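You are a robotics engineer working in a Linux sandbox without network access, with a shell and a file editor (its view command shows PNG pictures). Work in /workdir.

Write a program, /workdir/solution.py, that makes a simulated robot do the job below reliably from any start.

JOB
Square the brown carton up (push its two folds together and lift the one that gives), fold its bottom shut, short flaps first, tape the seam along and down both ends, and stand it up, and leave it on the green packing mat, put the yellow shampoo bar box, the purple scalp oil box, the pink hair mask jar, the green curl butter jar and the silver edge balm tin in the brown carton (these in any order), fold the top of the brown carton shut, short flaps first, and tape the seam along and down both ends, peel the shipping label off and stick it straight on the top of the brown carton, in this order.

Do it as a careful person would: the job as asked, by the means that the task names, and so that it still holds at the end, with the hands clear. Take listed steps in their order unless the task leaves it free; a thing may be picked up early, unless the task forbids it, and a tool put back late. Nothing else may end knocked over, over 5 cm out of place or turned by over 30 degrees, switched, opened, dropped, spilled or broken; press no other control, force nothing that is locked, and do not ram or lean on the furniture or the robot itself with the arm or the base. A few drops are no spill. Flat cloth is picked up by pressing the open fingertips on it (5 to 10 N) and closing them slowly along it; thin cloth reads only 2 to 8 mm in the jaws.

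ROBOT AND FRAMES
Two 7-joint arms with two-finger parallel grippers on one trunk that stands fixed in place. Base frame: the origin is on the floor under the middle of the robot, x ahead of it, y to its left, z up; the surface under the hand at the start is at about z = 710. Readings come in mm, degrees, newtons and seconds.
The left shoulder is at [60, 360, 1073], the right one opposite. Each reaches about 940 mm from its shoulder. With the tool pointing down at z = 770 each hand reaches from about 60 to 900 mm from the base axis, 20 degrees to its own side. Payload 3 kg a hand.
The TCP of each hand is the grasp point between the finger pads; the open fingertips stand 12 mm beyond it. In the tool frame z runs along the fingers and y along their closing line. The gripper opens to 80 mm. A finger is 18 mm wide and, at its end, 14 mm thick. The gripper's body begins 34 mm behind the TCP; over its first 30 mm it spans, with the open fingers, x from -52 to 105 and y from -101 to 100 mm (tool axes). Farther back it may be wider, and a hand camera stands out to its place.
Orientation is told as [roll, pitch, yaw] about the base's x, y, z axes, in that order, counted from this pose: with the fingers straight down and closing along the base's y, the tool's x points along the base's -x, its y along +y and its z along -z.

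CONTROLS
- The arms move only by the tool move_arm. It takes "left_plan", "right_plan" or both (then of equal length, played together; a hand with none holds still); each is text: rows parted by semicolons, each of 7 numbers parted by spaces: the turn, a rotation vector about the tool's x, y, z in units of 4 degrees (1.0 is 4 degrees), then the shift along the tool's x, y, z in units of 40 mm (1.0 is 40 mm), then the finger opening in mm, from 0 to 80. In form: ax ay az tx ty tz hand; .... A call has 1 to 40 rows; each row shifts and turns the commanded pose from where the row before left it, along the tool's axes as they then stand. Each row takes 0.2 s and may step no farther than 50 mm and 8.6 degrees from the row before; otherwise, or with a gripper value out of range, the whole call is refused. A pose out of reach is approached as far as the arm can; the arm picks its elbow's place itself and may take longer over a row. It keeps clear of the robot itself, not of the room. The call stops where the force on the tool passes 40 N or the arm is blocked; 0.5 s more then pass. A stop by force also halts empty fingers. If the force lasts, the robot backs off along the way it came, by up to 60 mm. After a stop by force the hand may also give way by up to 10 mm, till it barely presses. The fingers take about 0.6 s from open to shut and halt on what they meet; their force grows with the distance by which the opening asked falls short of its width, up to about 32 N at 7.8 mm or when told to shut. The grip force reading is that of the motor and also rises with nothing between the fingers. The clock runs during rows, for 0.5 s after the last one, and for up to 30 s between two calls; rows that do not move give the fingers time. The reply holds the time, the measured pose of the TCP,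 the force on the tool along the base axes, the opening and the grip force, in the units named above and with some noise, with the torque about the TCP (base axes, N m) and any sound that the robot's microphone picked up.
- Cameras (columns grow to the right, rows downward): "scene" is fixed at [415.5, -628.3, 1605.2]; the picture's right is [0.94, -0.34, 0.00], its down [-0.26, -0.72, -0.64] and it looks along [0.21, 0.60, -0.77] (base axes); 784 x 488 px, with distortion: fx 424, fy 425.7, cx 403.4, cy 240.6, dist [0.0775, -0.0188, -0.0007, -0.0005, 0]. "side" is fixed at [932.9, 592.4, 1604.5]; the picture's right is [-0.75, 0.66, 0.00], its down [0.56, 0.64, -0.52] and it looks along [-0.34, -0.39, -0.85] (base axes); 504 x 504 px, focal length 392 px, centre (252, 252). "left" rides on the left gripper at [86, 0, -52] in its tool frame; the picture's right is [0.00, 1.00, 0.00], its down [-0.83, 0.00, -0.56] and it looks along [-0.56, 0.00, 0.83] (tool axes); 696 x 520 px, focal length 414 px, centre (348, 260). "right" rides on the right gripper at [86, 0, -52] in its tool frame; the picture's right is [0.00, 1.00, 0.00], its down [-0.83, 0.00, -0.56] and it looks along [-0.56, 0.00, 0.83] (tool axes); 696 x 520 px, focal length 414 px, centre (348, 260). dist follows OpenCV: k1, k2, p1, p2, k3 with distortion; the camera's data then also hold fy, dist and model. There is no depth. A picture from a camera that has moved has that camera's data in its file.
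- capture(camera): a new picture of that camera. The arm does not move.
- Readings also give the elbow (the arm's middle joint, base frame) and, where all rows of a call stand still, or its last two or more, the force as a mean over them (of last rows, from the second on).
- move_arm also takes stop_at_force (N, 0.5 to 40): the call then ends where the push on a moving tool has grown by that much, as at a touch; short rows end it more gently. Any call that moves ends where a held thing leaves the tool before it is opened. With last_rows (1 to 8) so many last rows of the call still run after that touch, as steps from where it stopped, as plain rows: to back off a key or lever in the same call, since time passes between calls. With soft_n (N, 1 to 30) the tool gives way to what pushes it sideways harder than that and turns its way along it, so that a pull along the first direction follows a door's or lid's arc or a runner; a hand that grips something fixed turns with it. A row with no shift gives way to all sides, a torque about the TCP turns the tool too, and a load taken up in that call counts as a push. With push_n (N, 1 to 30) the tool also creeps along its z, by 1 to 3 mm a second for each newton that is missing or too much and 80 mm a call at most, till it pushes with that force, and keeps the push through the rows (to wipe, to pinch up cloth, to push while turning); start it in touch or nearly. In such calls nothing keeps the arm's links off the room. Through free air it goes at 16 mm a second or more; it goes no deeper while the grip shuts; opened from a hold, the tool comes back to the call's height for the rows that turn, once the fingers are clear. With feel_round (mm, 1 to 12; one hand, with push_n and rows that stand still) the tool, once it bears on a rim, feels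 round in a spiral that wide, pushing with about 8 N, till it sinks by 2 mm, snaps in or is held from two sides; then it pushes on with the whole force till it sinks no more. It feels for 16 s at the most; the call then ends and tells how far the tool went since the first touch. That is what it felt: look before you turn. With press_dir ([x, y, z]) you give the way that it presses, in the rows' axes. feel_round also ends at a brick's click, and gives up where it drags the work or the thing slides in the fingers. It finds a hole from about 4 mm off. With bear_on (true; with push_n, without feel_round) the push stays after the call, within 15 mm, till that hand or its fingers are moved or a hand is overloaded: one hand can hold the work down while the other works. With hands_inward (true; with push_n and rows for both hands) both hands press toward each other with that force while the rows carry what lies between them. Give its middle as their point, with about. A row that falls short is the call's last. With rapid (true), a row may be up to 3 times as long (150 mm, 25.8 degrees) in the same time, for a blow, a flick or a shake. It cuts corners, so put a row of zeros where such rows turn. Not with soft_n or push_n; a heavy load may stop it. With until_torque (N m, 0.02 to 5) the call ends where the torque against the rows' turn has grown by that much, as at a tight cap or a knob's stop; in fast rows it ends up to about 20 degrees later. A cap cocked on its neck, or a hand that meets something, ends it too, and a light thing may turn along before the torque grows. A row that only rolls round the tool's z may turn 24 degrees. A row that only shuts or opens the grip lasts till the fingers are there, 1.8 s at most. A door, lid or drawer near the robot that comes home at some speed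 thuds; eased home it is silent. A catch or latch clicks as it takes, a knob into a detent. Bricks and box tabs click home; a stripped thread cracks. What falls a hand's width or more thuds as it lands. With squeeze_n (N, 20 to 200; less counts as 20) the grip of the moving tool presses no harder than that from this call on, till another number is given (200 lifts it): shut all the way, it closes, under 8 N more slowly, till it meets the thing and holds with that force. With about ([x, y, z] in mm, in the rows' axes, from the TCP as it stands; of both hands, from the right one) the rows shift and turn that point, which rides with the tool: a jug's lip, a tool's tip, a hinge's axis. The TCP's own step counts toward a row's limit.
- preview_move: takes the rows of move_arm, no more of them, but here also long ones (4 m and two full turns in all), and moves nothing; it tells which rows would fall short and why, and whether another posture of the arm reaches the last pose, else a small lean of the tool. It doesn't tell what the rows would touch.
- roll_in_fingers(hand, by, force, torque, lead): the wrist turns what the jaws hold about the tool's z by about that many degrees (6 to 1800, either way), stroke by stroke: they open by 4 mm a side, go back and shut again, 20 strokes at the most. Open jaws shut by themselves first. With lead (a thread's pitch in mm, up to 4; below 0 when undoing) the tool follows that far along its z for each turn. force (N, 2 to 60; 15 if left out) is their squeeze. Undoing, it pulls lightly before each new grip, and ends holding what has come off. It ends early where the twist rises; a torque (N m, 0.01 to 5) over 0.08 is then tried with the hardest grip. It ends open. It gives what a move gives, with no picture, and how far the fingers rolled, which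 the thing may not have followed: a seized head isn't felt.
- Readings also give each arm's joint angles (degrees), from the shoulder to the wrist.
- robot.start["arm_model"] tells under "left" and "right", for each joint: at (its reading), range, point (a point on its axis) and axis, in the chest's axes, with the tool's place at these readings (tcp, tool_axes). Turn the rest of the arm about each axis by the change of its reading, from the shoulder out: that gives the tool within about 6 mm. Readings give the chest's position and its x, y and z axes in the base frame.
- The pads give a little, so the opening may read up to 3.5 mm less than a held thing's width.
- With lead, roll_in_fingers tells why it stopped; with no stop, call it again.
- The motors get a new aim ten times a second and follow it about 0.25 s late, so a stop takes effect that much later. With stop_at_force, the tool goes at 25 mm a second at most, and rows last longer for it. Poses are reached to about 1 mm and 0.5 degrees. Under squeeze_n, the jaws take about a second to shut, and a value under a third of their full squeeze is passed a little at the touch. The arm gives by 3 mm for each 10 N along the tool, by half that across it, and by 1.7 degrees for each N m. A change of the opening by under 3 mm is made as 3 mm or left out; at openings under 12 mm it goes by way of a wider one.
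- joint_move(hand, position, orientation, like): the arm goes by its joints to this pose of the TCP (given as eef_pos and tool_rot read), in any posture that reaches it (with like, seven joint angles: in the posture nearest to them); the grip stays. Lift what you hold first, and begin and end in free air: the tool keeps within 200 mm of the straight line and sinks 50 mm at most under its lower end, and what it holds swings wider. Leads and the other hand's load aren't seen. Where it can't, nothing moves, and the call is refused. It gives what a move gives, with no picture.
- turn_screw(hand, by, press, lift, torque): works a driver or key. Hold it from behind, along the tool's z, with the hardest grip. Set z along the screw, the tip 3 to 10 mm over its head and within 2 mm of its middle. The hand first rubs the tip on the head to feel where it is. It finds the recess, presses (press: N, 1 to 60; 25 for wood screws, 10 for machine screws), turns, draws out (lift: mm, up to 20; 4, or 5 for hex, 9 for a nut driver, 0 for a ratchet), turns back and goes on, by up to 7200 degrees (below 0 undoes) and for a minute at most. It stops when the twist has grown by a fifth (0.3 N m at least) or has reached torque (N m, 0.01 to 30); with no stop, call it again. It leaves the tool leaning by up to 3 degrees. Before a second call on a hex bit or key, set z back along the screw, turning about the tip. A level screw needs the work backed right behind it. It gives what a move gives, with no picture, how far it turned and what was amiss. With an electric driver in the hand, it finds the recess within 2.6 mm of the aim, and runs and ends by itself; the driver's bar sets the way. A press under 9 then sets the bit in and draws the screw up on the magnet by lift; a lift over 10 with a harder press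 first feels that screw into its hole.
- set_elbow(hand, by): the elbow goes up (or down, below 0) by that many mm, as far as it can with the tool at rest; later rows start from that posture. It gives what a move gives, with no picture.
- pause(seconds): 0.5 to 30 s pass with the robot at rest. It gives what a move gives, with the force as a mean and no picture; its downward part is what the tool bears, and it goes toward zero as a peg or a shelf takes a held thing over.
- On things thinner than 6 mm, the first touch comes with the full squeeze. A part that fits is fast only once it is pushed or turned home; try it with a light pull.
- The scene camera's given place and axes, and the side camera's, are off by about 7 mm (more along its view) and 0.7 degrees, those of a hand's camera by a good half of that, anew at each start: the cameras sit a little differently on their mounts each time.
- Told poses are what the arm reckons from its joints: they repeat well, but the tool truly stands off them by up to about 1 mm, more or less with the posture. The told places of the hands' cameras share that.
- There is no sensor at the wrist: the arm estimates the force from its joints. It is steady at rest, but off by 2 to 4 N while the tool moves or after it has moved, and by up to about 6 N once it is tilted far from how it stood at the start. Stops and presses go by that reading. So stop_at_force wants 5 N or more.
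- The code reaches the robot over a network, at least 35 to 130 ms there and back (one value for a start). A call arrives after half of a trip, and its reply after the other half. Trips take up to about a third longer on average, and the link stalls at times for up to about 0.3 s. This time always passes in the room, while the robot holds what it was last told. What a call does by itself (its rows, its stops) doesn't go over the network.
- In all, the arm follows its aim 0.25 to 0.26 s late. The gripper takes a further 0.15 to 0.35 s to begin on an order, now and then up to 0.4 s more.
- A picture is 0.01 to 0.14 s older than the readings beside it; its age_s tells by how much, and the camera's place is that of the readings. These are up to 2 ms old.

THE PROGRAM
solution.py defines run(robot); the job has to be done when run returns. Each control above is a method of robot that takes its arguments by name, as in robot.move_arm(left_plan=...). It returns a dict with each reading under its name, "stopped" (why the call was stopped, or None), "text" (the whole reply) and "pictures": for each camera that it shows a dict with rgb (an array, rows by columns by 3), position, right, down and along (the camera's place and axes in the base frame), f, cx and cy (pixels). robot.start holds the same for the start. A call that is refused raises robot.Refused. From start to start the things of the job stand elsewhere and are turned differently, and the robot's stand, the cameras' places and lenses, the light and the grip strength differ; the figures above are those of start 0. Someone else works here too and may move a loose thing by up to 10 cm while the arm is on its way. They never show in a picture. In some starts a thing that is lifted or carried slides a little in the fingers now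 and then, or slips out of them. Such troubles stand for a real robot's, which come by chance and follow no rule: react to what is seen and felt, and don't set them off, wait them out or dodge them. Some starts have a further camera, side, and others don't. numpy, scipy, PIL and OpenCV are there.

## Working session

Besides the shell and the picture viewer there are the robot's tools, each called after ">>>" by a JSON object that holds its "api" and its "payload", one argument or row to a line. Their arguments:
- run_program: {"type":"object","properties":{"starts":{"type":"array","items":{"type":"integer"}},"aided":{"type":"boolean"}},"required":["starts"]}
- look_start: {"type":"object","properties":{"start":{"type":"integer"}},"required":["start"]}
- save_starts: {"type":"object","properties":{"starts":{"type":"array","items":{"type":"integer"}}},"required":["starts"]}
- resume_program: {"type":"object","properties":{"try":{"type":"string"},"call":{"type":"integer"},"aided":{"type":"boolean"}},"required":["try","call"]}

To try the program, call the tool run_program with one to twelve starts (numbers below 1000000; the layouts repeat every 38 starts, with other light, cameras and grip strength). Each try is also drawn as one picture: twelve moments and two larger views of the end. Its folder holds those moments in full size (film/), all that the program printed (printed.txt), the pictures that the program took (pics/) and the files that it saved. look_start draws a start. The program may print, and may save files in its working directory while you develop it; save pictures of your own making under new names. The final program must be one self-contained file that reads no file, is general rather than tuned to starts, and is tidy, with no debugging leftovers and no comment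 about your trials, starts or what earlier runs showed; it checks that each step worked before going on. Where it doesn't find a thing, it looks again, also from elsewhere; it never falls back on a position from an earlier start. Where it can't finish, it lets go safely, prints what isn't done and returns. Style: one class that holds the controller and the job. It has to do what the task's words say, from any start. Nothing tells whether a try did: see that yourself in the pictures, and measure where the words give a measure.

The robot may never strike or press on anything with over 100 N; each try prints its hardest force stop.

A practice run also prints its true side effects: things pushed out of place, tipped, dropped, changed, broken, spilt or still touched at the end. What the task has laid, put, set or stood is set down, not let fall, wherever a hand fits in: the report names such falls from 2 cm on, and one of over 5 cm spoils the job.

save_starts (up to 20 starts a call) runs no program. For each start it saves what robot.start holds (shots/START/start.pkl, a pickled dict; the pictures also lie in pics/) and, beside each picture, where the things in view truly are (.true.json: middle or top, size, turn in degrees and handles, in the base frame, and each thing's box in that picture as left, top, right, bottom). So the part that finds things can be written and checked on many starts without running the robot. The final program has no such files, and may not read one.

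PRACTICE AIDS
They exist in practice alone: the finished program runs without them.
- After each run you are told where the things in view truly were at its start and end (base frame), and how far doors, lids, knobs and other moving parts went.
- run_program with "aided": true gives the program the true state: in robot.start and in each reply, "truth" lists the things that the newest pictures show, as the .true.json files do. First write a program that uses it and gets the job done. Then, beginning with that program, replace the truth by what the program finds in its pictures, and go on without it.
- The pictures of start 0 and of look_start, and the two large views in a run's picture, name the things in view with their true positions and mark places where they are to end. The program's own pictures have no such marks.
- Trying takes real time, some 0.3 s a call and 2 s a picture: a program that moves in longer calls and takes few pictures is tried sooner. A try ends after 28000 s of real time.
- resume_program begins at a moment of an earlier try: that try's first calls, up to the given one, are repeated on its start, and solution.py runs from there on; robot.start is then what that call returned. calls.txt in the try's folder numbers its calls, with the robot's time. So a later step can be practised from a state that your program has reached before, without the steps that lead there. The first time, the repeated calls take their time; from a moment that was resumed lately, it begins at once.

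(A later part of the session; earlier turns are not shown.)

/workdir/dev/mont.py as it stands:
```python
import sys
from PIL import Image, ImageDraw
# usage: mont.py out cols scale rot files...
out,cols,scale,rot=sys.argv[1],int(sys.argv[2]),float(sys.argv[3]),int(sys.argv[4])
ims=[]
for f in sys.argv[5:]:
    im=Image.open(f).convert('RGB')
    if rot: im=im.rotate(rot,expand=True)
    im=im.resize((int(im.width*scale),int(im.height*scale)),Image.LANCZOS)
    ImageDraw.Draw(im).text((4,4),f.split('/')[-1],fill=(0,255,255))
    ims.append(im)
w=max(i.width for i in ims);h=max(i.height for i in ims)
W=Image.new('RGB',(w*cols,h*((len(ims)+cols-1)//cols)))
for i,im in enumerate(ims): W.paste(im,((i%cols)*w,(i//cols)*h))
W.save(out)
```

```bash
cd /workdir && n=$(grep -n "TROUBLE" runs/088_start153/log.txt | head -1 | cut -d: -f1); sed -n "$((n-20)),$((n+22))p" runs/088_start153/log.txt | cut -c1-260
```

```text
 663 #330 grab:1184          [640,304,1031] F[0,0,0] M-0.08 o80.0 | [750,-146,805] F[0,1,0] M-0.17 o49.8 C[679,4,764] y-175 t90 fbf=90 ftf=53 lbf=90 ltf=90 lw=87 
 664 #331 grab:1185          [640,304,1031] F[0,0,0] M0.01 o80.0 | [770,-164,740] F[-2,0,0] M-0.11 o49.8 C[679,4,764] y-175 t90 fbf=90 ftf=53 lbf=90 ltf=90 lw=87 
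 666 #332 grab:1186          [640,304,1031] F[0,0,0] M0.01 o80.0 | [771,-163,743] F[0,1,6] M-0.16 o23.6 C[679,4,764] y-175 t90 fbf=90 ftf=53 lbf=90 ltf=90 lw=87 G[809,-146,742] t8 
 667 #333 grab:1193          [640,304,1031] F[0,0,0] M0.01 o80.0 | [769,-164,779] F[0,-1,-6] M0.15 o21.9 C[679,4,764] y-175 t90 fbf=90 ftf=53 lbf=90 ltf=90 lw=87 G[808,-149,774] t14 
 671 #334 tape_seam:1244     [583,72,910] F[1,-1,1] M0.22 o68.0 | [769,-164,929] F[-1,-2,-5] M0.06 o21.9 C[679,4,764] y-175 t90 btf=51 ftf=53 ltf=90 rtf=90 rw=87 G[808,-148,929] t1 
 673 #335 tape_seam:1247     [584,72,866] F[1,-1,3] M0.24 o68.0 | [769,-164,929] F[-1,-2,-5] M0.11 o21.9 C[679,4,764] y-175 t90 btf=52 ftf=53 ltf=89 rtf=89 rw=87 G[808,-148,929] t1 
 674 #336 tape_seam:1247     [584,72,863] F[0,-1,3] M0.16 o63.1 | [769,-164,929] F[-1,-2,-5] M0.11 o21.9 C[679,4,764] y-175 t90 btf=56 ftf=55 ltf=89 rtf=89 rw=87 G[808,-148,929] t1 
 676 #337 tape_seam:1247     [584,71,861] F[1,-1,5] M0.36 o58.1 | [769,-164,929] F[-1,-2,-5] M0.13 o21.9 C[679,4,764] y-175 t90 btf=60 ftf=58 ltf=89 rtf=89 rw=87 G[808,-148,929] t1 
 677 #338 tape_seam:1247     [584,71,857] F[0,-1,5] M0.34 o53.6 | [769,-164,929] F[-1,-2,-5] M0.11 o21.9 C[679,4,764] y-175 t90 btf=64 ftf=62 ltf=89 rtf=89 rw=87 G[808,-148,929] t1 
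 678 #339 tape_seam:1247     [584,71,853] F[1,-2,6] M0.21 o50.0 | [769,-164,929] F[-1,-2,-4] M0.11 o21.9 C[679,4,764] y-175 t90 btf=68 ftf=66 ltf=89 rtf=89 rw=87 G[808,-148,929] t1 
 679 #340 tape_seam:1247     [583,71,848] F[1,-1,7] M0.21 o45.2 | [769,-164,929] F[-1,-2,-4] M0.13 o21.9 C[679,4,765] y-175 t90 btf=74 ftf=73 ltf=89 rtf=89 rw=87 G[808,-148,929] t1 
 681 #341 bear_down:745      [583,70,831] F[-2,-2,13] M0.15 o39.7 | [768,-164,929] F[-1,-2,-5] M0.1 o21.9 C[679,4,764] y-175 t90 bbf=90 btf=90 ftf=90 rtf=90 rw=87 G[808,-148,929] t1 
 682 #342 bear_down:751      [583,70,831] F[-4,0,20] M0.24 o39.7 | [768,-164,929] F[-1,-2,-5] M0.13 o21.9 C[678,4,765] y-175 t90 bbf=90 btf=90 ftf=90 rtf=90 rw=87 G[807,-148,929] t1 
 683 #343 bear_down:751      [582,70,830] F[-6,1,24] M0.31 o39.7 | [768,-164,929] F[-1,-2,-4] M0.13 o21.9 C[678,4,765] y-175 t90 bbf=90 btf=90 ftf=90 rtf=90 rw=87 G[807,-148,929] t1 
 688 #344 tape_seam:1251     [582,70,830] F[-5,1,24] M0.39 o39.7 | [837,-10,976] F[-3,-5,-5] M-0.05 o21.9 C[678,4,765] y-175 t90 bbf=90 btf=90 ftf=90 rtf=90 rw=87 G[853,-8,937] t90 right hand out of reach, approached as far as the arm can: row 20 (row 20: the 
      q [55,30,-27,128,-29,6,68] [6,78,25,27,50,74,81]
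 689 #345 tape_seam:1280     [582,70,830] F[-6,1,24] M0.39 o39.7 | [835,-2,975] F[-4,-6,-7] M-0.08 o21.9 C[678,4,765] y-175 t90 bbf=90 btf=90 ftf=90 rtf=90 rw=87 G[852,0,936] t90 right hand out of reach, approached as far as the arm can: row 2 (row 2: the arm 
      q [55,30,-27,128,-29,6,68] [7,79,25,27,50,73,82]
 691 #346 tape_seam:1282     [584,138,904] F[2,-1,0] M0.23 o40.3 | [840,-21,1025] F[-3,-4,-6] M0.06 o21.9 C[679,4,764] y-175 t90 btf=53 ftf=53 ltf=89 rtf=89 rw=87 G[857,-19,986] t90 right hand out of reach, approached as far as the arm can: row 6 (row 6: the a
      q [50,15,-29,136,-31,10,60] [1,76,39,29,36,73,86]
TROUBLE a hand did not get where it was sent (out of reach) [('tape_seam', 1251)]
 692 #347 draw_clear:793     [584,138,904] F[1,-1,0] M0.12 o40.3 | [840,-22,1024] F[-4,-4,-6] M-0.09 o21.9 C[679,4,764] y-175 t90 btf=53 ftf=53 ltf=89 rtf=89 rw=87 G[857,-19,985] t90 
 693 #348 put_down:786       [584,138,904] F[1,-1,0] M0.14 o40.3 | [835,-26,1021] F[-3,-5,-7] M0.0 o21.9 C[679,4,764] y-175 t90 btf=53 ftf=53 ltf=89 rtf=89 rw=87 G[853,-24,982] t87 right hand out of reach, approached as far as the arm can: row 1 (row 1: the ar
      q [50,15,-29,136,-31,11,60] [2,76,38,26,34,76,85]
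 698 #349 set_down:778       [584,138,904] F[0,-2,1] M0.13 o40.3 | [834,-26,941] F[-4,-5,-5] M-0.13 o21.9 C[679,4,764] y-175 t90 btf=53 ftf=53 ltf=89 rtf=89 rw=87 G[852,-24,903] t88 right hand out of reach, approached as far as the arm can: row 21 (row 21: the
      q [50,15,-29,136,-31,11,60] [-1,88,60,24,11,73,84]
 699 #350 draw_clear:802     [584,138,904] F[0,-2,1] M0.13 o70.3 | [834,-26,942] F[-3,-5,-1] M-0.15 o51.9 C[679,5,764] y-175 t90 btf=53 ftf=53 ltf=89 rtf=89 rw=87 G[744,-30,789] t91 
 700 #351 draw_clear:803     [571,136,931] F[1,-1,1] M0.28 o70.3 | [836,-53,952] F[-2,-5,-3] M-0.04 o51.9 C[680,5,764] y-175 t90 btf=53 ftf=53 ltf=89 rtf=89 rw=87 G[814,-9,762] t90 
 701 #352 draw_clear:804     [571,137,990] F[0,-1,0] M0.25 o70.3 | [836,-54,990] F[-4,-6,-2] M-0.22 o51.9 C[680,5,764] y-175 t90 btf=53 ftf=53 ltf=89 rtf=89 rw=87 G[814,-9,762] t90 
 703 #353 step_back:830      [580,161,995] F[0,-2,2] M0.24 o80.0 | [817,-64,994] F[-3,-5,-1] M-0.02 o80.0 C[680,5,764] y-175 t90 btf=53 ftf=53 ltf=89 rtf=89 rw=87 G[814,-9,762] t90 right hand out of reach, approached as far as the arm can: row 3 (row 3: the ar
      q [50,0,-29,138,-20,20,32] [-5,82,60,26,9,83,73]
 706 #354 step_back:830      [640,316,1030] F[0,0,1] M-0.07 o80.0 | [817,-64,994] F[-2,-5,-2] M0.05 o80.0 C[680,5,764] y-175 t90 btf=53 ftf=53 ltf=89 lw=87 rtf=89 G[814,-9,762] t90 
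      JM [50,0,-29,138,-20,20,32][-5,82,60,26,9,83,73] -> [110,-79,-78,110,-66,88,-47] [-5,82,60,27,9,83,73] 3.0
 710 #355 step_back:830      [639,316,1030] F[0,0,0] M0.0 o80.0 | [639,-154,1030] F[-1,-2,-2] M0.06 o80.0 C[680,5,764] y-175 t90 btf=53 ftf=53 ltf=89 rtf=89 G[814,-9,762] t90 
      JM [110,-79,-78,110,-66,88,-47][-5,82,60,27,9,83,73] -> [110,-79,-78,110,-66,88,-47] [6,12,11,111,14,54,-81] 4.4
 713 #358 step_back:830      [569,316,1030] F[0,0,0] M0.03 o80.0 | [570,-153,1030] F[0,-2,-2] M-0.12 o80.0 C[680,5,764] y-175 t90 btf=53 ftf=53 ltf=89 rtf=89 rw=87 
 714 #359 step_back:830      [569,316,1030] F[-1,0,0] M-0.02 o80.0 | [570,-154,1030] F[0,0,-2] M-0.04 o80.0 C[680,5,764] y-175 t90 btf=53 ftf=53 ltf=89 rtf=89 rw=87 
      JM [100,-81,-75,124,-64,87,-43][7,1,12,125,17,50,-82] -> [100,-81,-75,124,-64,87,-43] [7,1,12,125,17,51,-82] 0.7
LOOK 71 ('top', 90, 52) [670,82] 3.9 skew -4 off [0,0] -3 C[680,5,764] y-175 t90 btf=53 ftf=53 ltf=89 rtf=89 rw=87
 719 #362 seam_is_taped:1294 [770,88,915] F[1,0,0] M0.08 o80.0 | [570,-154,1030] F[-2,-1,-2] M-0.15 o80.0 C[680,5,764] y-175 t90 btf=53 ftf=53 ltf=89 lw=87 rtf=89 G[814,-9,762] t90 
 720 #364 step_back:829      [769,88,990] F[0,0,0] M0.28 o80.0 | [570,-154,1030] F[0,-2,0] M0.1 o80.0 C[680,5,764] y-175 t90 btf=53 ftf=53 ltf=89 lw=87 rtf=89 G[814,-9,762] t90 
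 723 #365 step_back:830      [640,316,1030] F[0,-1,0] M0.04 o80.0 | [639,-153,1030] F[0,-2,0] M-0.07 o80.0 C[680,5,764] y-175 t90 btf=53 ftf=53 ltf=89 rtf=89 G[814,-9,762] t90 
 724 #366 step_back:830      [640,316,1030] F[0,-1,0] M0.04 o80.0 | [639,-154,1030] F[0,-2,0] M-0.09 o80.0 C[680,5,764] y-175 t90 btf=53 ftf=53 ltf=89 rtf=89 G[814,-9,762] t90 
```

```bash
cd /workdir && for r in $(ls runs | sed 's/_.*//' | sort -u | tail -22); do n=$(ls -d runs/${r}_* | wc -l); echo "run $r n=$n"; grep -h -H "TROUBLE.*left the tool" runs/${r}_*/log.txt 2>/dev/null | sed 's/runs\///; s/\/log.txt:TROUBLE a hand did not get where it was sent (stopped in//; s/: the held thing left the tool; the commanded pose is now the measured one)//' | cut -c1-150; done
```

```text
run 065 n=1
run 066 n=1
run 067 n=4
run 068 n=1
run 069 n=1
run 070 n=2
run 073 n=8
073_start12 row 20 (right hand) [('tape_seam', 1236), ('put_gun_back', 1159), ('put_down', 760)]
073_start12 row 9 (left hand) [('load', 1415)]
073_start2 row 4 (left hand) [('load', 1405), ('pick', 1385)]
073_start2 row 5 (left hand) [('load', 1405), ('pick', 1385)]
run 074 n=1
run 075 n=1
run 076 n=1
run 077 n=1
run 078 n=12
078_start124 row 5 (left hand) [('load', 1405), ('pick', 1385)]
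run 079 n=1
run 080 n=1
run 081 n=6
run 082 n=12
082_start131 row 6 (left hand) [('load', 1441)]
082_start134 row 4 (left hand) [('load', 1431), ('pick', 1411)]
082_start136 row 5 (left hand) [('load', 1442)]
082_start137 row 11 (left hand) [('load', 1441)]
082_start140 row 7 (left hand) [('load', 1441)]
082_start142 row 4 (left hand) [('load', 1441)]
run 083 n=6
083_start3 row 10 (left hand)
run 084 n=12
084_start131 row 19 (left hand) [('load', 1481), ('carry', 1429)]
084_start131 row 1 (right hand) [('tape_seam', 1227)]
084_start132 row 3 (right hand) [('grab', 1175)]
084_start134 row 4 (left hand) [('load', 1482)]
084_start134 row 7 (right hand) [('tape_seam', 1227)]
084_start140 row 12 (right hand) [('tape_seam', 1227)]
084_start140 row 9 (left hand) [('load', 1481), ('carry', 1429)]
084_start140 row 19 (left hand) [('load', 1481), ('carry', 1429)]
run 085 n=1
run 086 n=3
run 087 n=2
run 088 n=12
088_start134 row 4 (left hand) [('load', 1498), ('carry', 1446)]
088_start147 row 6 (left hand) [('load', 1500)]
088_start154 row 16 (left hand) [('load', 1498), ('carry', 1446)]
088_start154 row 4 (left hand) [('load', 1498), ('carry', 1446)]
088_start155 row 9 (right hand) [('tape_seam', 1283), ('put_gun_back', 1200), ('put_down', 786)]
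088_start156 row 6 (left hand) [('load', 1500)]
088_start159 row 18 (right hand) [('tape_seam', 1251)]
```

```bash
cd /workdir && sed -n 48,160p runs/088_start155/log.txt | cut -c1-250
```

```text
 105 #56 pinch_longs:1104   [678,82,951] F[-6,2,1] M-0.02 o3.1 | [545,-49,951] F[5,-3,0] M-0.26 o3.1 C[537,50,839] y-85 t90 lw=66 rbf=-2 rw=66 
 109 #57 swivel:1111        [675,116,952] F[-6,2,1] M-0.01 o3.1 | [528,4,951] F[5,-4,1] M-0.3 o3.1 C[532,103,839] y-92 t90 bbf=-2 fbf=-2 lw=66 rbf=-2 rw=66 
 112 #58 let_go_of_longs:1116 [675,116,952] F[-1,-1,0] M-0.13 o44.2 | [528,4,951] F[-1,0,1] M-0.09 o43.9 C[531,102,838] y-91 t90 lw=66 rw=66 
 113 #59 let_go_of_longs:1117 [678,115,1022] F[0,1,-1] M-0.03 o44.2 | [525,6,1021] F[-2,-2,0] M-0.31 o43.9 C[531,102,838] y-91 t90 lw=66 rw=66 
 114 #60 step_back:830      [570,295,1033] F[-1,1,1] M-0.23 o79.9 | [572,-175,1030] F[0,1,0] M-0.06 o79.9 C[531,102,838] y-91 t90 lw=66 rw=66 
LOOK 17 ('bottom', 0, 0) [600,66] 102.0 skew -4 off [0,6] 12 C[531,102,838] y-91 t90 lw=66 rw=66
 119 #63 fold_shorts:1091   [583,252,1022] F[-1,1,0] M-0.1 o79.9 | [662,-110,1020] F[1,-1,1] M0.08 o79.9 C[531,102,838] y-91 t90 lw=66 rw=66 
 121 #64 fold_shorts:1092   [584,253,946] F[2,0,-1] M0.11 o79.9 | [669,-106,962] F[2,1,1] M0.13 o79.9 C[544,73,838] y-101 t90 lw=84 rbf=26 rw=84 stopped in row 4 (right hand): the force on the tool passed its limit at 41 N (the readings are from afte
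      q [-40,11,51,130,-6,41,27] [32,24,-12,103,15,51,0]
TROUBLE a hand did not get where it was sent (stopped in row 4 (right hand): the force on the tool passed its limit at 41 N (the readings are from after the stop); the commanded pose is now the measured one) [('fold_shorts', 1092)]
 122 #65 draw_clear:793     [583,252,947] F[-2,1,0] M-0.29 o79.9 | [668,-107,965] F[1,-1,2] M0.07 o79.9 C[544,73,838] y-101 t90 lw=84 rbf=26 rw=84 
 123 #66 draw_clear:802     [583,252,947] F[-2,1,0] M-0.3 o79.9 | [668,-107,965] F[1,-1,2] M0.08 o79.9 C[544,73,838] y-101 t90 lw=84 rbf=26 rw=84 
 124 #67 draw_clear:803     [582,254,977] F[-1,0,0] M-0.12 o79.9 | [667,-111,994] F[0,-1,-1] M0.13 o79.9 C[544,73,838] y-101 t90 lw=84 rbf=26 rw=84 
 125 #68 draw_clear:804     [582,255,991] F[0,1,-1] M-0.07 o79.9 | [667,-110,994] F[0,-1,-1] M0.1 o79.9 C[544,73,838] y-101 t90 lw=84 rbf=26 rw=84 
 129 #69 step_back:830      [569,300,1031] F[0,0,0] M-0.02 o79.9 | [569,-169,1032] F[0,0,1] M-0.05 o79.9 C[544,73,838] y-101 t90 lw=84 rbf=26 rw=84 
LOOK 19 ('bottom', 90, 0) [618,50] 79.2 skew 8 off [18,-16] -23 C[544,73,838] y-101 t90 lw=84 rbf=26 rw=84
UNDONE fold_shorts
 133 #72 fold_shorts:1091   [672,227,1020] F[-1,1,-1] M-0.14 o79.9 | [604,-136,1021] F[2,-1,0] M0.28 o79.9 C[544,73,838] y-101 t90 lw=84 rbf=26 rw=84 
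 134 #73 fold_shorts:1092   [671,228,930] F[-1,0,1] M-0.19 o79.9 | [604,-137,931] F[0,0,3] M0.12 o79.9 C[544,73,838] y-101 t90 lw=84 rbf=26 rw=84 
 139 #74 fold_shorts:1093   [661,169,858] F[-1,-3,3] M-0.29 o79.9 | [614,-80,857] F[0,5,2] M0.02 o79.9 C[543,63,838] y-102 t90 lbf=159 lw=87 rbf=146 rw=87 
 143 #75 fold_shorts:1094   [660,169,858] F[-2,-3,2] M-0.29 o79.9 | [614,-80,857] F[0,5,2] M0.03 o79.9 C[543,63,838] y-102 t90 lbf=159 lw=87 rbf=146 rw=87 
 146 #76 fold_shorts:1095   [664,185,932] F[-1,0,0] M-0.07 o79.9 | [612,-94,932] F[1,-1,1] M0.17 o79.9 C[531,55,838] y-97 t90 lbf=97 lw=87 rbf=97 rw=87 
 147 #77 fold_shorts:1096   [664,185,1011] F[0,1,0] M0.02 o79.9 | [612,-94,1012] F[1,-1,1] M0.02 o79.9 C[531,55,838] y-97 t90 lbf=97 lw=87 rbf=97 rw=87 
 150 #78 step_back:830      [586,284,1032] F[-1,0,0] M-0.25 o79.9 | [586,-185,1032] F[0,-1,-1] M-0.08 o79.9 C[531,55,838] y-97 t90 lbf=97 lw=87 rbf=97 rw=87 
LOOK 21 ('bottom', 90, 0) [607,44] 81.7 skew 6 off [-11,-7] 2 C[531,55,838] y-97 t90 lbf=97 lw=87 rbf=97 rw=87
 152 #81 pinch_longs:1102   [689,84,1019] F[-1,-1,0] M-0.11 o49.9 | [525,-8,1020] F[0,-2,3] M0.01 o49.9 C[531,55,838] y-97 t90 lbf=97 lw=87 rbf=97 rw=87 right hand out of reach, approached as far as the arm can: row 5 (row 5: the arm would meet the o
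      q [-12,36,47,87,-27,69,-60] [31,9,7,115,-2,56,-44]
TROUBLE a hand did not get where it was sent (out of reach) [('carry', 1126), ('pinch_longs', 1102)]
 154 #82 draw_clear:793     [688,86,1019] F[0,0,0] M-0.18 o49.9 | [524,-8,1020] F[1,-1,2] M0.1 o49.9 C[531,55,838] y-97 t90 lbf=97 lw=87 rbf=97 rw=87 
 155 #83 draw_clear:802     [688,86,1019] F[0,0,-1] M-0.23 o79.9 | [524,-8,1020] F[0,-1,2] M0.1 o79.9 C[531,55,838] y-97 t90 lbf=97 lw=87 rbf=97 rw=87 
 156 #84 draw_clear:803     [689,85,1050] F[-1,1,0] M-0.24 o79.9 | [524,-9,1050] F[0,-1,0] M-0.04 o79.9 C[531,55,838] y-97 t90 lbf=97 lw=87 rbf=97 rw=87 
 158 #85 step_back:830      [576,280,1030] F[-1,0,1] M-0.23 o79.9 | [577,-192,1029] F[-1,1,0] M-0.05 o79.9 C[531,55,838] y-97 t90 lbf=97 lw=87 rbf=97 rw=87 
 164 #86 step_back:830      [576,278,1030] F[-2,1,0] M-0.23 o79.9 | [577,-192,1029] F[0,1,0] M-0.2 o79.9 C[531,55,838] y-97 t90 lbf=97 lw=87 rbf=97 rw=87 
      JM [-57,-5,62,128,22,55,-99][17,0,-3,126,18,51,-86] -> [105,-78,-76,123,-64,84,-40] [17,0,-3,126,18,51,-86] 5.8
LOOK 23 ('bottom', 90, 0) [607,44] 82.0 skew 6 off [0,0] 0 C[531,55,838] y-97 t90 lbf=97 lw=87 rbf=97 rw=87
UNDONE carry
 166 #89 pinch_longs:1102   [691,88,1019] F[0,0,0] M-0.12 o49.9 | [522,0,1018] F[0,-1,-1] M-0.08 o49.9 C[531,55,838] y-97 t90 lbf=97 lw=87 rbf=97 rw=87 
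 167 #90 pinch_longs:1103   [690,88,952] F[-1,1,0] M-0.17 o49.9 | [522,-1,951] F[0,0,1] M-0.03 o49.9 C[531,55,838] y-97 t90 lbf=97 lw=87 rbf=97 rw=87 
 169 #91 pinch_longs:1104   [691,88,951] F[-3,1,0] M-0.16 o3.1 | [523,0,951] F[3,0,1] M0.0 o2.9 C[531,55,839] y-98 t90 lbf=94 lw=88 rbf=86 rw=88 
 174 #92 swivel:1111        [565,102,951] F[-3,1,0] M-0.21 o3.1 | [677,-51,950] F[1,0,0] M0.04 o2.9 C[621,-52,839] y1 t90 lbf=94 lw=87 rbf=86 rw=87 
 176 #93 let_go_of_longs:1116 [565,101,951] F[-1,1,0] M-0.1 o44.4 | [677,-51,950] F[0,0,2] M0.03 o43.9 C[621,-52,838] y1 t90 lbf=94 lw=87 rbf=86 rw=87 
 177 #94 let_go_of_longs:1117 [566,102,1021] F[0,1,0] M0.0 o44.4 | [676,-52,1020] F[0,0,-1] M0.12 o43.9 C[621,-52,838] y1 t90 lbf=94 lw=87 rbf=86 rw=87 
 180 #95 step_back:830      [591,261,1030] F[-2,0,0] M-0.15 o79.9 | [590,-210,1029] F[0,1,0] M0.01 o79.9 C[621,-52,838] y1 t90 lbf=94 lw=87 rbf=86 
 181 #96 step_back:830      [590,260,1030] F[-1,0,0] M-0.12 o79.9 | [590,-210,1029] F[1,0,1] M0.07 o79.9 C[621,-52,838] y1 t90 lbf=94 lw=87 rbf=86 
      JM [110,-80,-76,120,-66,86,-38][7,2,5,124,18,52,-88] -> [109,-78,-77,120,-64,84,-39] [7,2,5,124,18,52,-88] 0.8
LOOK 25 ('bottom', 90, 0) [625,26] 0.8 skew 2 off [4,1] -0 C[621,-52,838] y1 t90 lbf=94 lw=87
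 182 #99 fold_longs:1149    [623,138,1016] F[-2,0,2] M-0.31 o79.9 | [626,-87,1015] F[-1,0,0] M-0.05 o79.9 C[621,-52,838] y1 t90 lbf=94 lw=87 rw=87 
 184 #100 fold_longs:1150    [624,138,946] F[-2,-1,1] M-0.33 o79.9 | [626,-87,944] F[-1,0,2] M-0.12 o79.9 C[621,-52,838] y1 t90 lbf=94 lw=87 rw=87 
 185 #101 fold_longs:1151    [625,94,943] F[-4,7,4] M-0.17 o79.9 | [627,-44,942] F[1,-9,3] M-0.1 o79.9 C[622,-51,838] y1 t90 bbf=26 fbf=26 lbf=94 lw=89 rw=89 
 188 #102 fold_longs:1154    [625,53,905] F[-1,1,9] M-0.03 o79.9 | [626,-2,905] F[0,-2,10] M0.13 o79.7 C[622,-48,838] y1 t90 bbf=90 fbf=90 lbf=94 lw=88 rw=88 
 192 #103 fold_longs:1163    [625,53,905] F[-1,1,8] M-0.04 o79.9 | [626,-2,905] F[0,-2,10] M0.13 o79.7 C[622,-48,838] y1 t90 bbf=90 fbf=90 lbf=94 lw=88 rw=88 
 195 #104 fold_longs:1164    [624,85,996] F[-1,0,2] M-0.14 o79.9 | [625,-34,995] F[0,0,-1] M0.01 o79.9 C[620,-49,838] y1 t90 bbf=51 fbf=51 lbf=94 lw=88 rw=88 
 196 #105 step_back:830      [595,261,1030] F[-1,0,2] M-0.22 o79.9 | [594,-210,1029] F[0,0,1] M0.01 o79.9 C[620,-49,838] y1 t90 bbf=51 fbf=51 lbf=94 lw=88 
 197 #106 step_back:830      [594,261,1030] F[-1,1,0] M0.03 o79.9 | [594,-210,1029] F[0,-1,1] M0.0 o79.9 C[620,-49,838] y1 t90 bbf=51 fbf=51 lbf=94 lw=88 
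      JM [108,-74,-78,120,-61,81,-41][10,2,3,123,18,52,-88] -> [109,-78,-77,119,-64,84,-40] [10,2,3,123,18,52,-88] 0.8
LOOK 27 ('bottom', 90, 52) [624,27] -1.0 skew 1 off [0,2] -2 C[620,-49,838] y1 t90 bbf=51 fbf=51 lbf=94 lw=88
 201 #109 seek:935           [594,261,1030] F[0,1,1] M-0.1 o79.9 | [586,-194,984] F[0,-1,2] M-0.05 o79.9 C[620,-49,838] y1 t90 bbf=51 fbf=51 lbf=94 lw=88 
 203 #111 seek:945           [594,261,1030] F[-1,1,1] M-0.21 o79.9 | [566,-123,985] F[0,-2,-1] M-0.07 o79.9 C[620,-49,838] y1 t90 bbf=51 fbf=51 lbf=94 lw=88 rw=88 
SEEK 29 tape gun 2 [615,-194,741] -8 tilt 2 () err [0.4,-0.1]
 206 #113 grab:1184          [595,261,1030] F[0,0,0] M-0.17 o79.9 | [556,-195,807] F[0,-1,2] M0.09 o49.9 C[620,-49,838] y1 t90 bbf=51 fbf=51 lw=88 
 207 #114 grab:1185          [595,261,1030] F[0,1,0] M-0.14 o79.9 | [575,-204,741] F[0,-1,2] M0.11 o49.9 C[620,-49,838] y1 t90 bbf=51 fbf=51 
 209 #115 grab:1186          [595,261,1030] F[0,1,0] M-0.11 o79.9 | [575,-203,743] F[0,-1,5] M-0.02 o22.1 C[620,-49,838] y1 t90 bbf=51 fbf=51 
 210 #116 grab:1193          [595,260,1030] F[0,0,0] M-0.12 o79.9 | [575,-205,780] F[2,0,-6] M0.36 o21.8 C[620,-49,838] y1 t90 bbf=51 fbf=51 lw=88 G[616,-193,777] t6 
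 214 #117 tape_seam:1244     [540,29,984] F[0,0,-1] M-0.13 o67.9 | [575,-205,930] F[0,-1,-4] M0.18 o21.8 C[620,-49,838] y1 t90 bbf=51 fbf=51 lbf=94 lw=88 rbf=89 G[616,-193,929] t2 
 216 #118 tape_seam:1247     [539,29,940] F[1,1,0] M0.0 o67.9 | [575,-204,930] F[0,-2,-3] M0.36 o21.8 C[620,-49,838] y1 t90 bbf=51 fbf=52 lbf=94 lw=88 rbf=89 G[616,-193,929] t2 
 217 #119 tape_seam:1247     [539,29,938] F[2,1,2] M0.02 o63.1 | [575,-204,930] F[0,-2,-3] M0.35 o21.8 C[620,-49,838] y1 t90 bbf=54 fbf=55 lbf=94 lw=88 rbf=89 G[616,-193,929] t2 
 219 #120 tape_seam:1247     [539,28,935] F[1,1,1] M-0.03 o58.3 | [575,-204,930] F[0,-2,-3] M0.29 o21.8 C[620,-49,838] y1 t90 bbf=58 fbf=59 lbf=93 lw=88 rbf=89 G[616,-193,929] t2 
 220 #121 tape_seam:1247     [539,28,931] F[0,1,3] M-0.07 o53.3 | [575,-204,930] F[0,-2,-3] M0.26 o21.8 C[620,-49,838] y1 t90 bbf=63 fbf=63 lbf=93 lw=88 rbf=89 G[616,-193,929] t2 
 221 #122 tape_seam:1247     [539,28,927] F[0,1,4] M-0.11 o49.2 | [575,-204,930] F[0,-1,-3] M0.23 o21.8 C[620,-49,838] y1 t90 bbf=67 fbf=68 lbf=93 lw=88 rbf=89 G[616,-193,929] t2 
 222 #123 tape_seam:1247     [540,28,922] F[0,1,5] M0.03 o45.1 | [575,-204,930] F[0,-2,-4] M0.24 o21.8 C[620,-49,838] y1 t90 bbf=72 fbf=73 lbf=93 lw=88 rbf=89 G[616,-193,929] t2 
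 224 #124 bear_down:745      [540,28,904] F[2,0,11] M0.11 o39.6 | [575,-205,930] F[0,-2,-3] M0.24 o21.8 C[620,-49,838] y1 t90 bbf=90 fbf=90 lbf=93 lw=88 rbf=90 G[616,-193,929] t2 
 225 #125 bear_down:751      [539,27,904] F[1,1,20] M0.12 o39.6 | [575,-204,930] F[0,-2,-4] M0.24 o21.8 C[620,-49,838] y1 t90 bbf=90 fbf=90 lbf=93 lw=88 rbf=90 G[616,-193,929] t2 
 231 #126 tape_seam:1251     [539,27,904] F[2,1,20] M0.13 o39.8 | [795,22,1030] F[-1,-1,-4] M-0.09 o21.8 C[620,-50,838] y1 t90 bbf=90 fbf=90 lbf=93 lw=88 rbf=90 G[812,23,991] t90 
 232 #127 dab:1233           [539,27,904] F[1,1,20] M0.12 o39.8 | [784,24,1025] F[0,-1,-5] M-0.04 o21.8 C[620,-50,838] y1 t90 bbf=90 fbf=90 lbf=93 lw=88 rbf=90 G[802,24,986] t90 
 233 #128 dab:1233           [539,26,904] F[-1,1,20] M0.09 o39.8 | [768,22,1026] F[4,0,-6] M-1.02 o21.8 C[619,-50,839] y1 t90 bbf=90 fbf=90 lbf=93 lw=88 rbf=90 G[787,23,987] t91 heard: rip
 234 #129 dab:1233           [539,27,904] F[0,1,21] M-0.08 o39.8 | [784,23,1025] F[-2,-2,-4] M-0.11 o21.8 C[619,-50,838] y1 t90 bbf=90 fbf=90 lbf=93 lw=88 rbf=90 G[801,24,986] t90 
 235 #130 dab:1233           [539,27,904] F[0,1,21] M-0.07 o39.8 | [785,23,1039] F[-2,0,-5] M-0.09 o21.8 C[619,-50,838] y1 t90 bbf=90 fbf=90 lbf=93 lw=88 rbf=90 G[802,24,1000] t90 
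 235 #131 dab:1233           [539,26,904] F[-1,2,20] M-0.01 o39.8 | [768,22,1040] F[5,0,-5] M-0.85 o21.8 C[619,-50,839] y1 t90 bbf=90 fbf=90 lbf=93 lw=88 rbf=90 G[787,23,1002] t90 heard: rip
 236 #132 dab:1233           [539,27,904] F[0,1,21] M0.0 o39.8 | [784,23,1040] F[-3,-1,-3] M-0.14 o21.8 C[619,-50,838] y1 t90 bbf=90 fbf=90 lbf=93 lw=88 rbf=90 G[801,24,1001] t90 
 237 #133 dab:1233           [539,27,904] F[0,1,20] M0.01 o39.8 | [785,23,1058] F[-2,-2,-6] M-0.13 o21.8 C[619,-50,838] y1 t90 bbf=90 fbf=90 lbf=93 lw=88 rbf=90 G[802,24,1019] t90 
 238 #134 dab:1233           [539,26,904] F[-2,1,19] M0.05 o39.8 | [768,22,1058] F[5,0,-3] M-0.92 o21.8 C[619,-50,839] y1 t90 bbf=90 fbf=90 lbf=93 lw=88 rbf=90 G[787,23,1020] t90 heard: rip
 238 #135 dab:1233           [539,26,904] F[0,0,19] M-0.07 o39.8 | [785,23,1058] F[-1,0,-4] M-0.08 o21.8 C[619,-50,838] y1 t90 bbf=90 fbf=90 lbf=93 lw=88 rbf=90 G[802,24,1019] t90 
 240 #136 tape_seam:1257     [539,27,904] F[0,1,20] M-0.07 o39.8 | [756,23,1098] F[0,0,-4] M-0.09 o21.8 C[619,-50,838] y1 t90 bbf=90 fbf=90 lbf=93 lw=88 rbf=90 G[773,24,1059] t90 
 242 #137 tape_seam:1260     [539,27,904] F[1,1,19] M-0.1 o39.8 | [754,24,1083] F[1,0,4] M0.15 o21.8 C[619,-50,838] y1 t90 bbf=90 fbf=90 lbf=93 lw=88 rbf=91 G[771,25,1044] t90 heard: rip
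 247 #138 tape_seam:1265     [539,27,904] F[1,0,19] M-0.08 o39.8 | [634,26,1086] F[2,-1,9] M-0.22 o21.8 C[619,-50,838] y1 t90 bbf=90 fbf=90 lbf=93 lw=88 rbf=91 G[657,27,1050] t90 heard: rip, rip, rip
 252 #139 tape_seam:1266     [663,214,974] F[-2,0,1] M-0.21 o40.3 | [634,27,1086] F[0,0,9] M0.01 o21.8 C[619,-49,838] y1 t90 bbf=90 fbf=90 lbf=93 rbf=91 rw=88 G[657,28,1049] t90 
 259 #140 tape_seam:1267     [663,214,973] F[-2,0,2] M-0.29 o40.3 | [454,29,1069] F[1,0,2] M-0.43 o21.8 C[619,-49,838] y1 t90 bbf=90 lbf=93 lw=88 rbf=91 rw=88 G[491,30,1047] t90 heard: rip, rip, rip
 261 #141 tape_seam:1268     [662,44,944] F[0,4,1] M-0.16 o79.9 | [454,27,1068] F[-3,0,4] M-0.54 o21.8 C[619,-49,838] y1 t90 bbf=90 fbf=90 lbf=93 rbf=91 rw=88 G[491,28,1047] t90 
 263 #142 bear_down:745      [661,43,905] F[-2,1,9] M-0.16 o79.9 | [453,29,1068] F[-1,1,3] M-0.51 o21.8 C[619,-49,838] y1 t90 bbf=90 fbf=90 lbf=93 rbf=91 rw=88 G[490,30,1047] t90 
 264 #143 bear_down:751      [661,43,904] F[-3,2,14] M-0.11 o79.9 | [453,29,1068] F[-1,1,3] M-0.53 o21.8 C[619,-49,838] y1 t90 bbf=90 fbf=90 lbf=93 rbf=91 rw=88 G[490,29,1047] t90 
 265 #144 bear_down:751      [661,43,904] F[-4,2,15] M-0.09 o79.9 | [453,29,1068] F[-1,1,3] M-0.53 o21.8 C[619,-49,838] y1 t90 bbf=90 fbf=90 lbf=93 rbf=91 rw=88 G[490,29,1047] t90 
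 270 #145 tape_seam:1270     [661,42,904] F[-3,1,15] M-0.06 o79.9 | [329,30,956] F[-1,0,-2] M0.26 o21.8 C[619,-49,838] y1 t90 bbf=90 fbf=90 lbf=93 rbf=91 rw=88 G[371,30,965] t90 heard: rip
 273 #146 tape_seam:1271     [664,44,905] F[6,-1,14] M0.07 o79.4 | [340,30,922] F[-15,0,0] M0.98 o22.3 C[625,-48,838] y2 t90 bbf=90 fbf=90 lbf=93 rbf=91 rw=88 G[382,31,928] t90 heard: rip, rip
 276 #147 tape_seam:1274     [664,44,905] F[4,0,15] M0.08 o79.4 | [400,29,996] F[-3,-1,-4] M0.3 o22.3 C[625,-48,838] y2 t90 bbf=90 fbf=90 lbf=93 rbf=91 rw=88 G[439,30,981] t90 
 277 #148 tape_seam:1274     [664,44,905] F[4,0,15] M0.06 o79.4 | [410,30,1003] F[-5,-1,-5] M0.43 o22.3 C[625,-48,838] y2 t90 bbf=90 fbf=90 lbf=93 rbf=91 rw=88 G[449,31,986] t90 heard: snap
 279 #149 tape_seam:1280     [664,44,905] F[3,1,15] M0.04 o79.4 | [379,31,1024] F[0,1,-4] M0.21 o21.8 C[624,-48,838] y2 t90 bbf=90 fbf=90 lbf=93 rbf=91 rw=88 G[418,31,1008] t90 
 282 #150 tape_seam:1282     [660,243,1019] F[-2,0,0] M-0.32 o79.9 | [496,-160,1100] F[-2,-1,-4] M0.11 o21.8 C[623,-48,838] y1 t90 bbf=90 fbf=90 lbf=93 rbf=91 rw=88 G[525,-160,1069] t89 
 284 #151 put_down:786       [660,243,1019] F[-2,0,1] M-0.24 o79.9 | [526,-188,975] F[0,1,2] M-0.02 o0.0 C[631,-11,838] y-9 t90 bbf=90 fbf=90 lbf=93 lw=88 rbf=90 G[591,-60,786] t101 heard: thud stopped in row 9 (right hand): the held thing left the t
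      q [116,-79,-83,108,-60,76,-47] [7,-3,9,140,33,41,21]
TROUBLE a hand did not get where it was sent (stopped in row 9 (right hand): the held thing left the tool; the commanded pose is now the measured one) [('tape_seam', 1283), ('put_gun_back', 1200), ('put_down', 786)]
 286 #152 draw_clear:793     [660,243,1019] F[-2,0,1] M-0.23 o79.9 | [526,-188,975] F[-1,0,1] M-0.13 o0.0 C[631,-11,838] y-9 t90 bbf=90 fbf=90 lbf=93 lw=88 rbf=90 G[527,-79,761] t84 
 287 #153 draw_clear:802     [660,243,1019] F[-2,0,1] M-0.25 o79.9 | [526,-188,975] F[-1,0,1] M-0.16 o30.0 C[631,-11,838] y-9 t90 bbf=90 fbf=90 lbf=93 lw=88 rbf=90 G[527,-79,761] t84 
 288 #154 draw_clear:803     [660,256,1047] F[-2,0,2] M-0.25 o79.9 | [526,-200,1002] F[0,1,0] M0.05 o30.0 C[631,-11,838] y-9 t90 bbf=90 fbf=90 lbf=93 lw=88 rbf=90 G[527,-79,761] t84 
 292 #155 step_back:830      [594,261,1029] F[-1,1,0] M-0.15 o79.9 | [594,-208,1030] F[1,1,1] M0.06 o79.9 C[631,-11,838] y-9 t90 bbf=90 fbf=90 lbf=93 lw=88 rbf=90 G[527,-79,761] t84 
 293 #156 step_back:830      [594,262,1030] F[-1,1,0] M-0.28 o79.9 | [594,-208,1030] F[2,1,1] M0.18 o79.9 C[631,-11,838] y-9 t90 bbf=90 fbf=90 lbf=93 lw=88 rbf=90 G[527,-79,761] t84 
      JM [108,-73,-79,120,-61,80,-41][6,2,6,123,17,52,-88] -> [109,-77,-77,120,-64,83,-40] [6,2,6,123,17,52,-88] 0.9
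 296 #159 step_back:830      [524,263,1030] F[0,0,1] M-0.05 o79.9 | [524,-208,1030] F[1,-1,1] M0.01 o79.9 C[631,-11,838] y-9 t90 bbf=90 fbf=90 lbf=93 lw=88 rbf=90 G[527,-79,761] t84 
 296 #160 step_back:830      [525,262,1030] F[-1,0,1] M-0.07 o79.9 | [524,-208,1029] F[1,-1,2] M0.01 o79.9 C[631,-11,838] y-9 t90 bbf=90 fbf=90 lbf=93 lw=88 rbf=90 G[527,-79,761] t84 
      JM [100,-80,-73,133,-63,84,-36][7,-9,7,136,19,50,-88] -> [100,-80,-73,132,-63,84,-36] [7,-9,7,136,19,50,-88] 0.7
LOOK 33 ('bottom', 90, 90) [614,34] 84.0 skew -1 off [-10,6] 85 C[631,-11,838] y-9 t90 bbf=90 fbf=90 lbf=93 lw=88 rbf=90 G[527,-79,761] t84
 300 #163 seam_is_taped:1294 [624,133,989] F[-1,1,-1] M-0.12 o79.9 | [524,-208,1030] F[-1,0,2] M-0.15 o79.9 C[631,-11,838] y-9 t90 bbf=90 fbf=90 lbf=93 lw=88 rbf=90 rw=88 
 306 #164 seam_is_taped:1294 [624,133,988] F[0,2,-1] M-0.19 o79.9 | [524,-208,1030] F[0,1,1] M0.01 o79.9 C[631,-11,838] y-9 t90 bbf=90 fbf=90 lbf=93 lw=88 rbf=90 rw=88 
      JM [139,-64,-90,104,-69,90,-34][7,-9,7,136,19,50,-88] -> [-40,79,99,103,-82,103,-32] [7,-9,7,136,19,50,-88] 6.6
```

```bash
cd /workdir && ls runs/088_start159/film | head -20; ls runs/088_start159/*scene* runs/088_start155/*scene* runs/088_start153/*scene* runs/088_start147/*scene* runs/088_start152/*scene*; python dev/mont.py /tmp/m1.png 2 1.0 0 runs/088_start159/*end_scene.png runs/088_start155/*end_scene.png runs/088_start153/*end_scene.png runs/088_start147/*end_scene.png
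```

```text
00_0s.png
01_22s.png
02_46s.png
03_72s.png
04_102s.png
05_130s.png
06_177s.png
07_220s.png
08_277s.png
09_343s.png
10_424s.png
11_476s.png
runs/088_start147/172_end_scene.pkl
runs/088_start147/172_end_scene.png
runs/088_start152/066_end_scene.pkl
runs/088_start152/066_end_scene.png
runs/088_start153/146_end_scene.pkl
runs/088_start153/146_end_scene.png
runs/088_start155/108_end_scene.pkl
runs/088_start155/108_end_scene.png
runs/088_start159/102_end_scene.pkl
runs/088_start159/102_end_scene.png
```

View /tmp/m1.png

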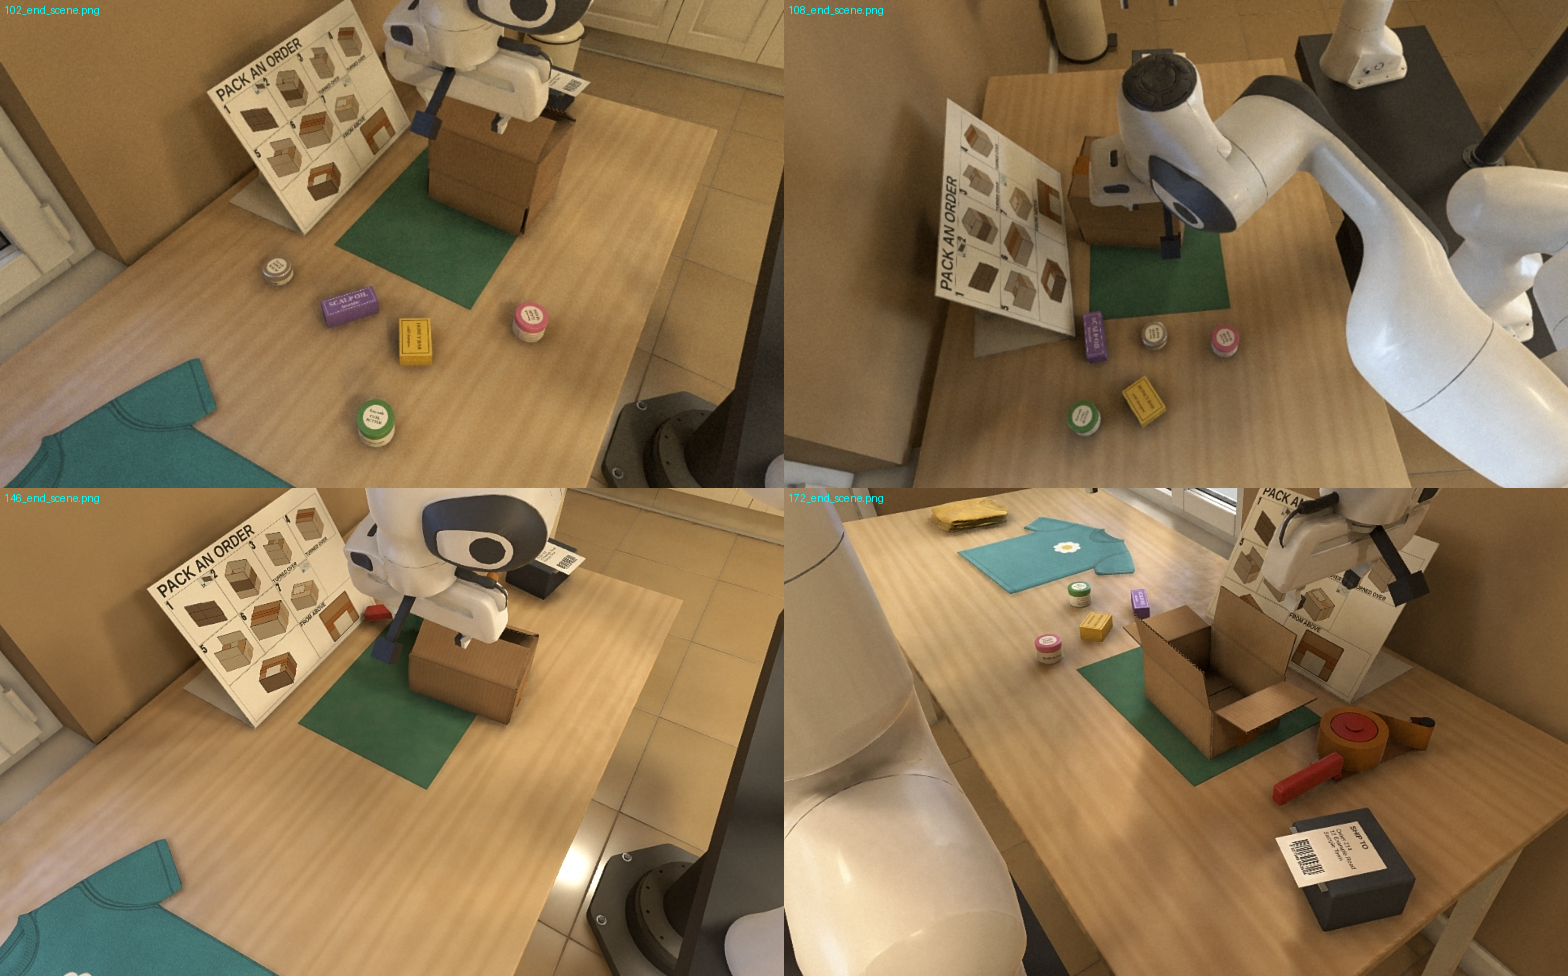

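```bash
cd /workdir && ls runs/088_start159/*.png | sed -n 30,48p; python dev/mont.py /tmp/m1.png 4 0.6 0 $(ls runs/088_start159/*.png | sed -n 31,46p)
```

```text
runs/088_start159/030_see-carton_left.png
runs/088_start159/031_see-carton_right.png
runs/088_start159/032_seam-is-taped_left.png
runs/088_start159/033_seam-is-taped_left.png
runs/088_start159/034_seek_right.png
runs/088_start159/035_seek_right.png
runs/088_start159/036_seek_right.png
runs/088_start159/037_seek_right.png
runs/088_start159/038_seek_right.png
runs/088_start159/039_seek_right.png
runs/088_start159/040_seek_right.png
runs/088_start159/041_seek_right.png
runs/088_start159/042_seek_right.png
runs/088_start159/043_seek_right.png
runs/088_start159/044_seek_right.png
runs/088_start159/045_seek_right.png
runs/088_start159/046_seek_right.png
runs/088_start159/047_seek_right.png
runs/088_start159/048_seek_right.png
```

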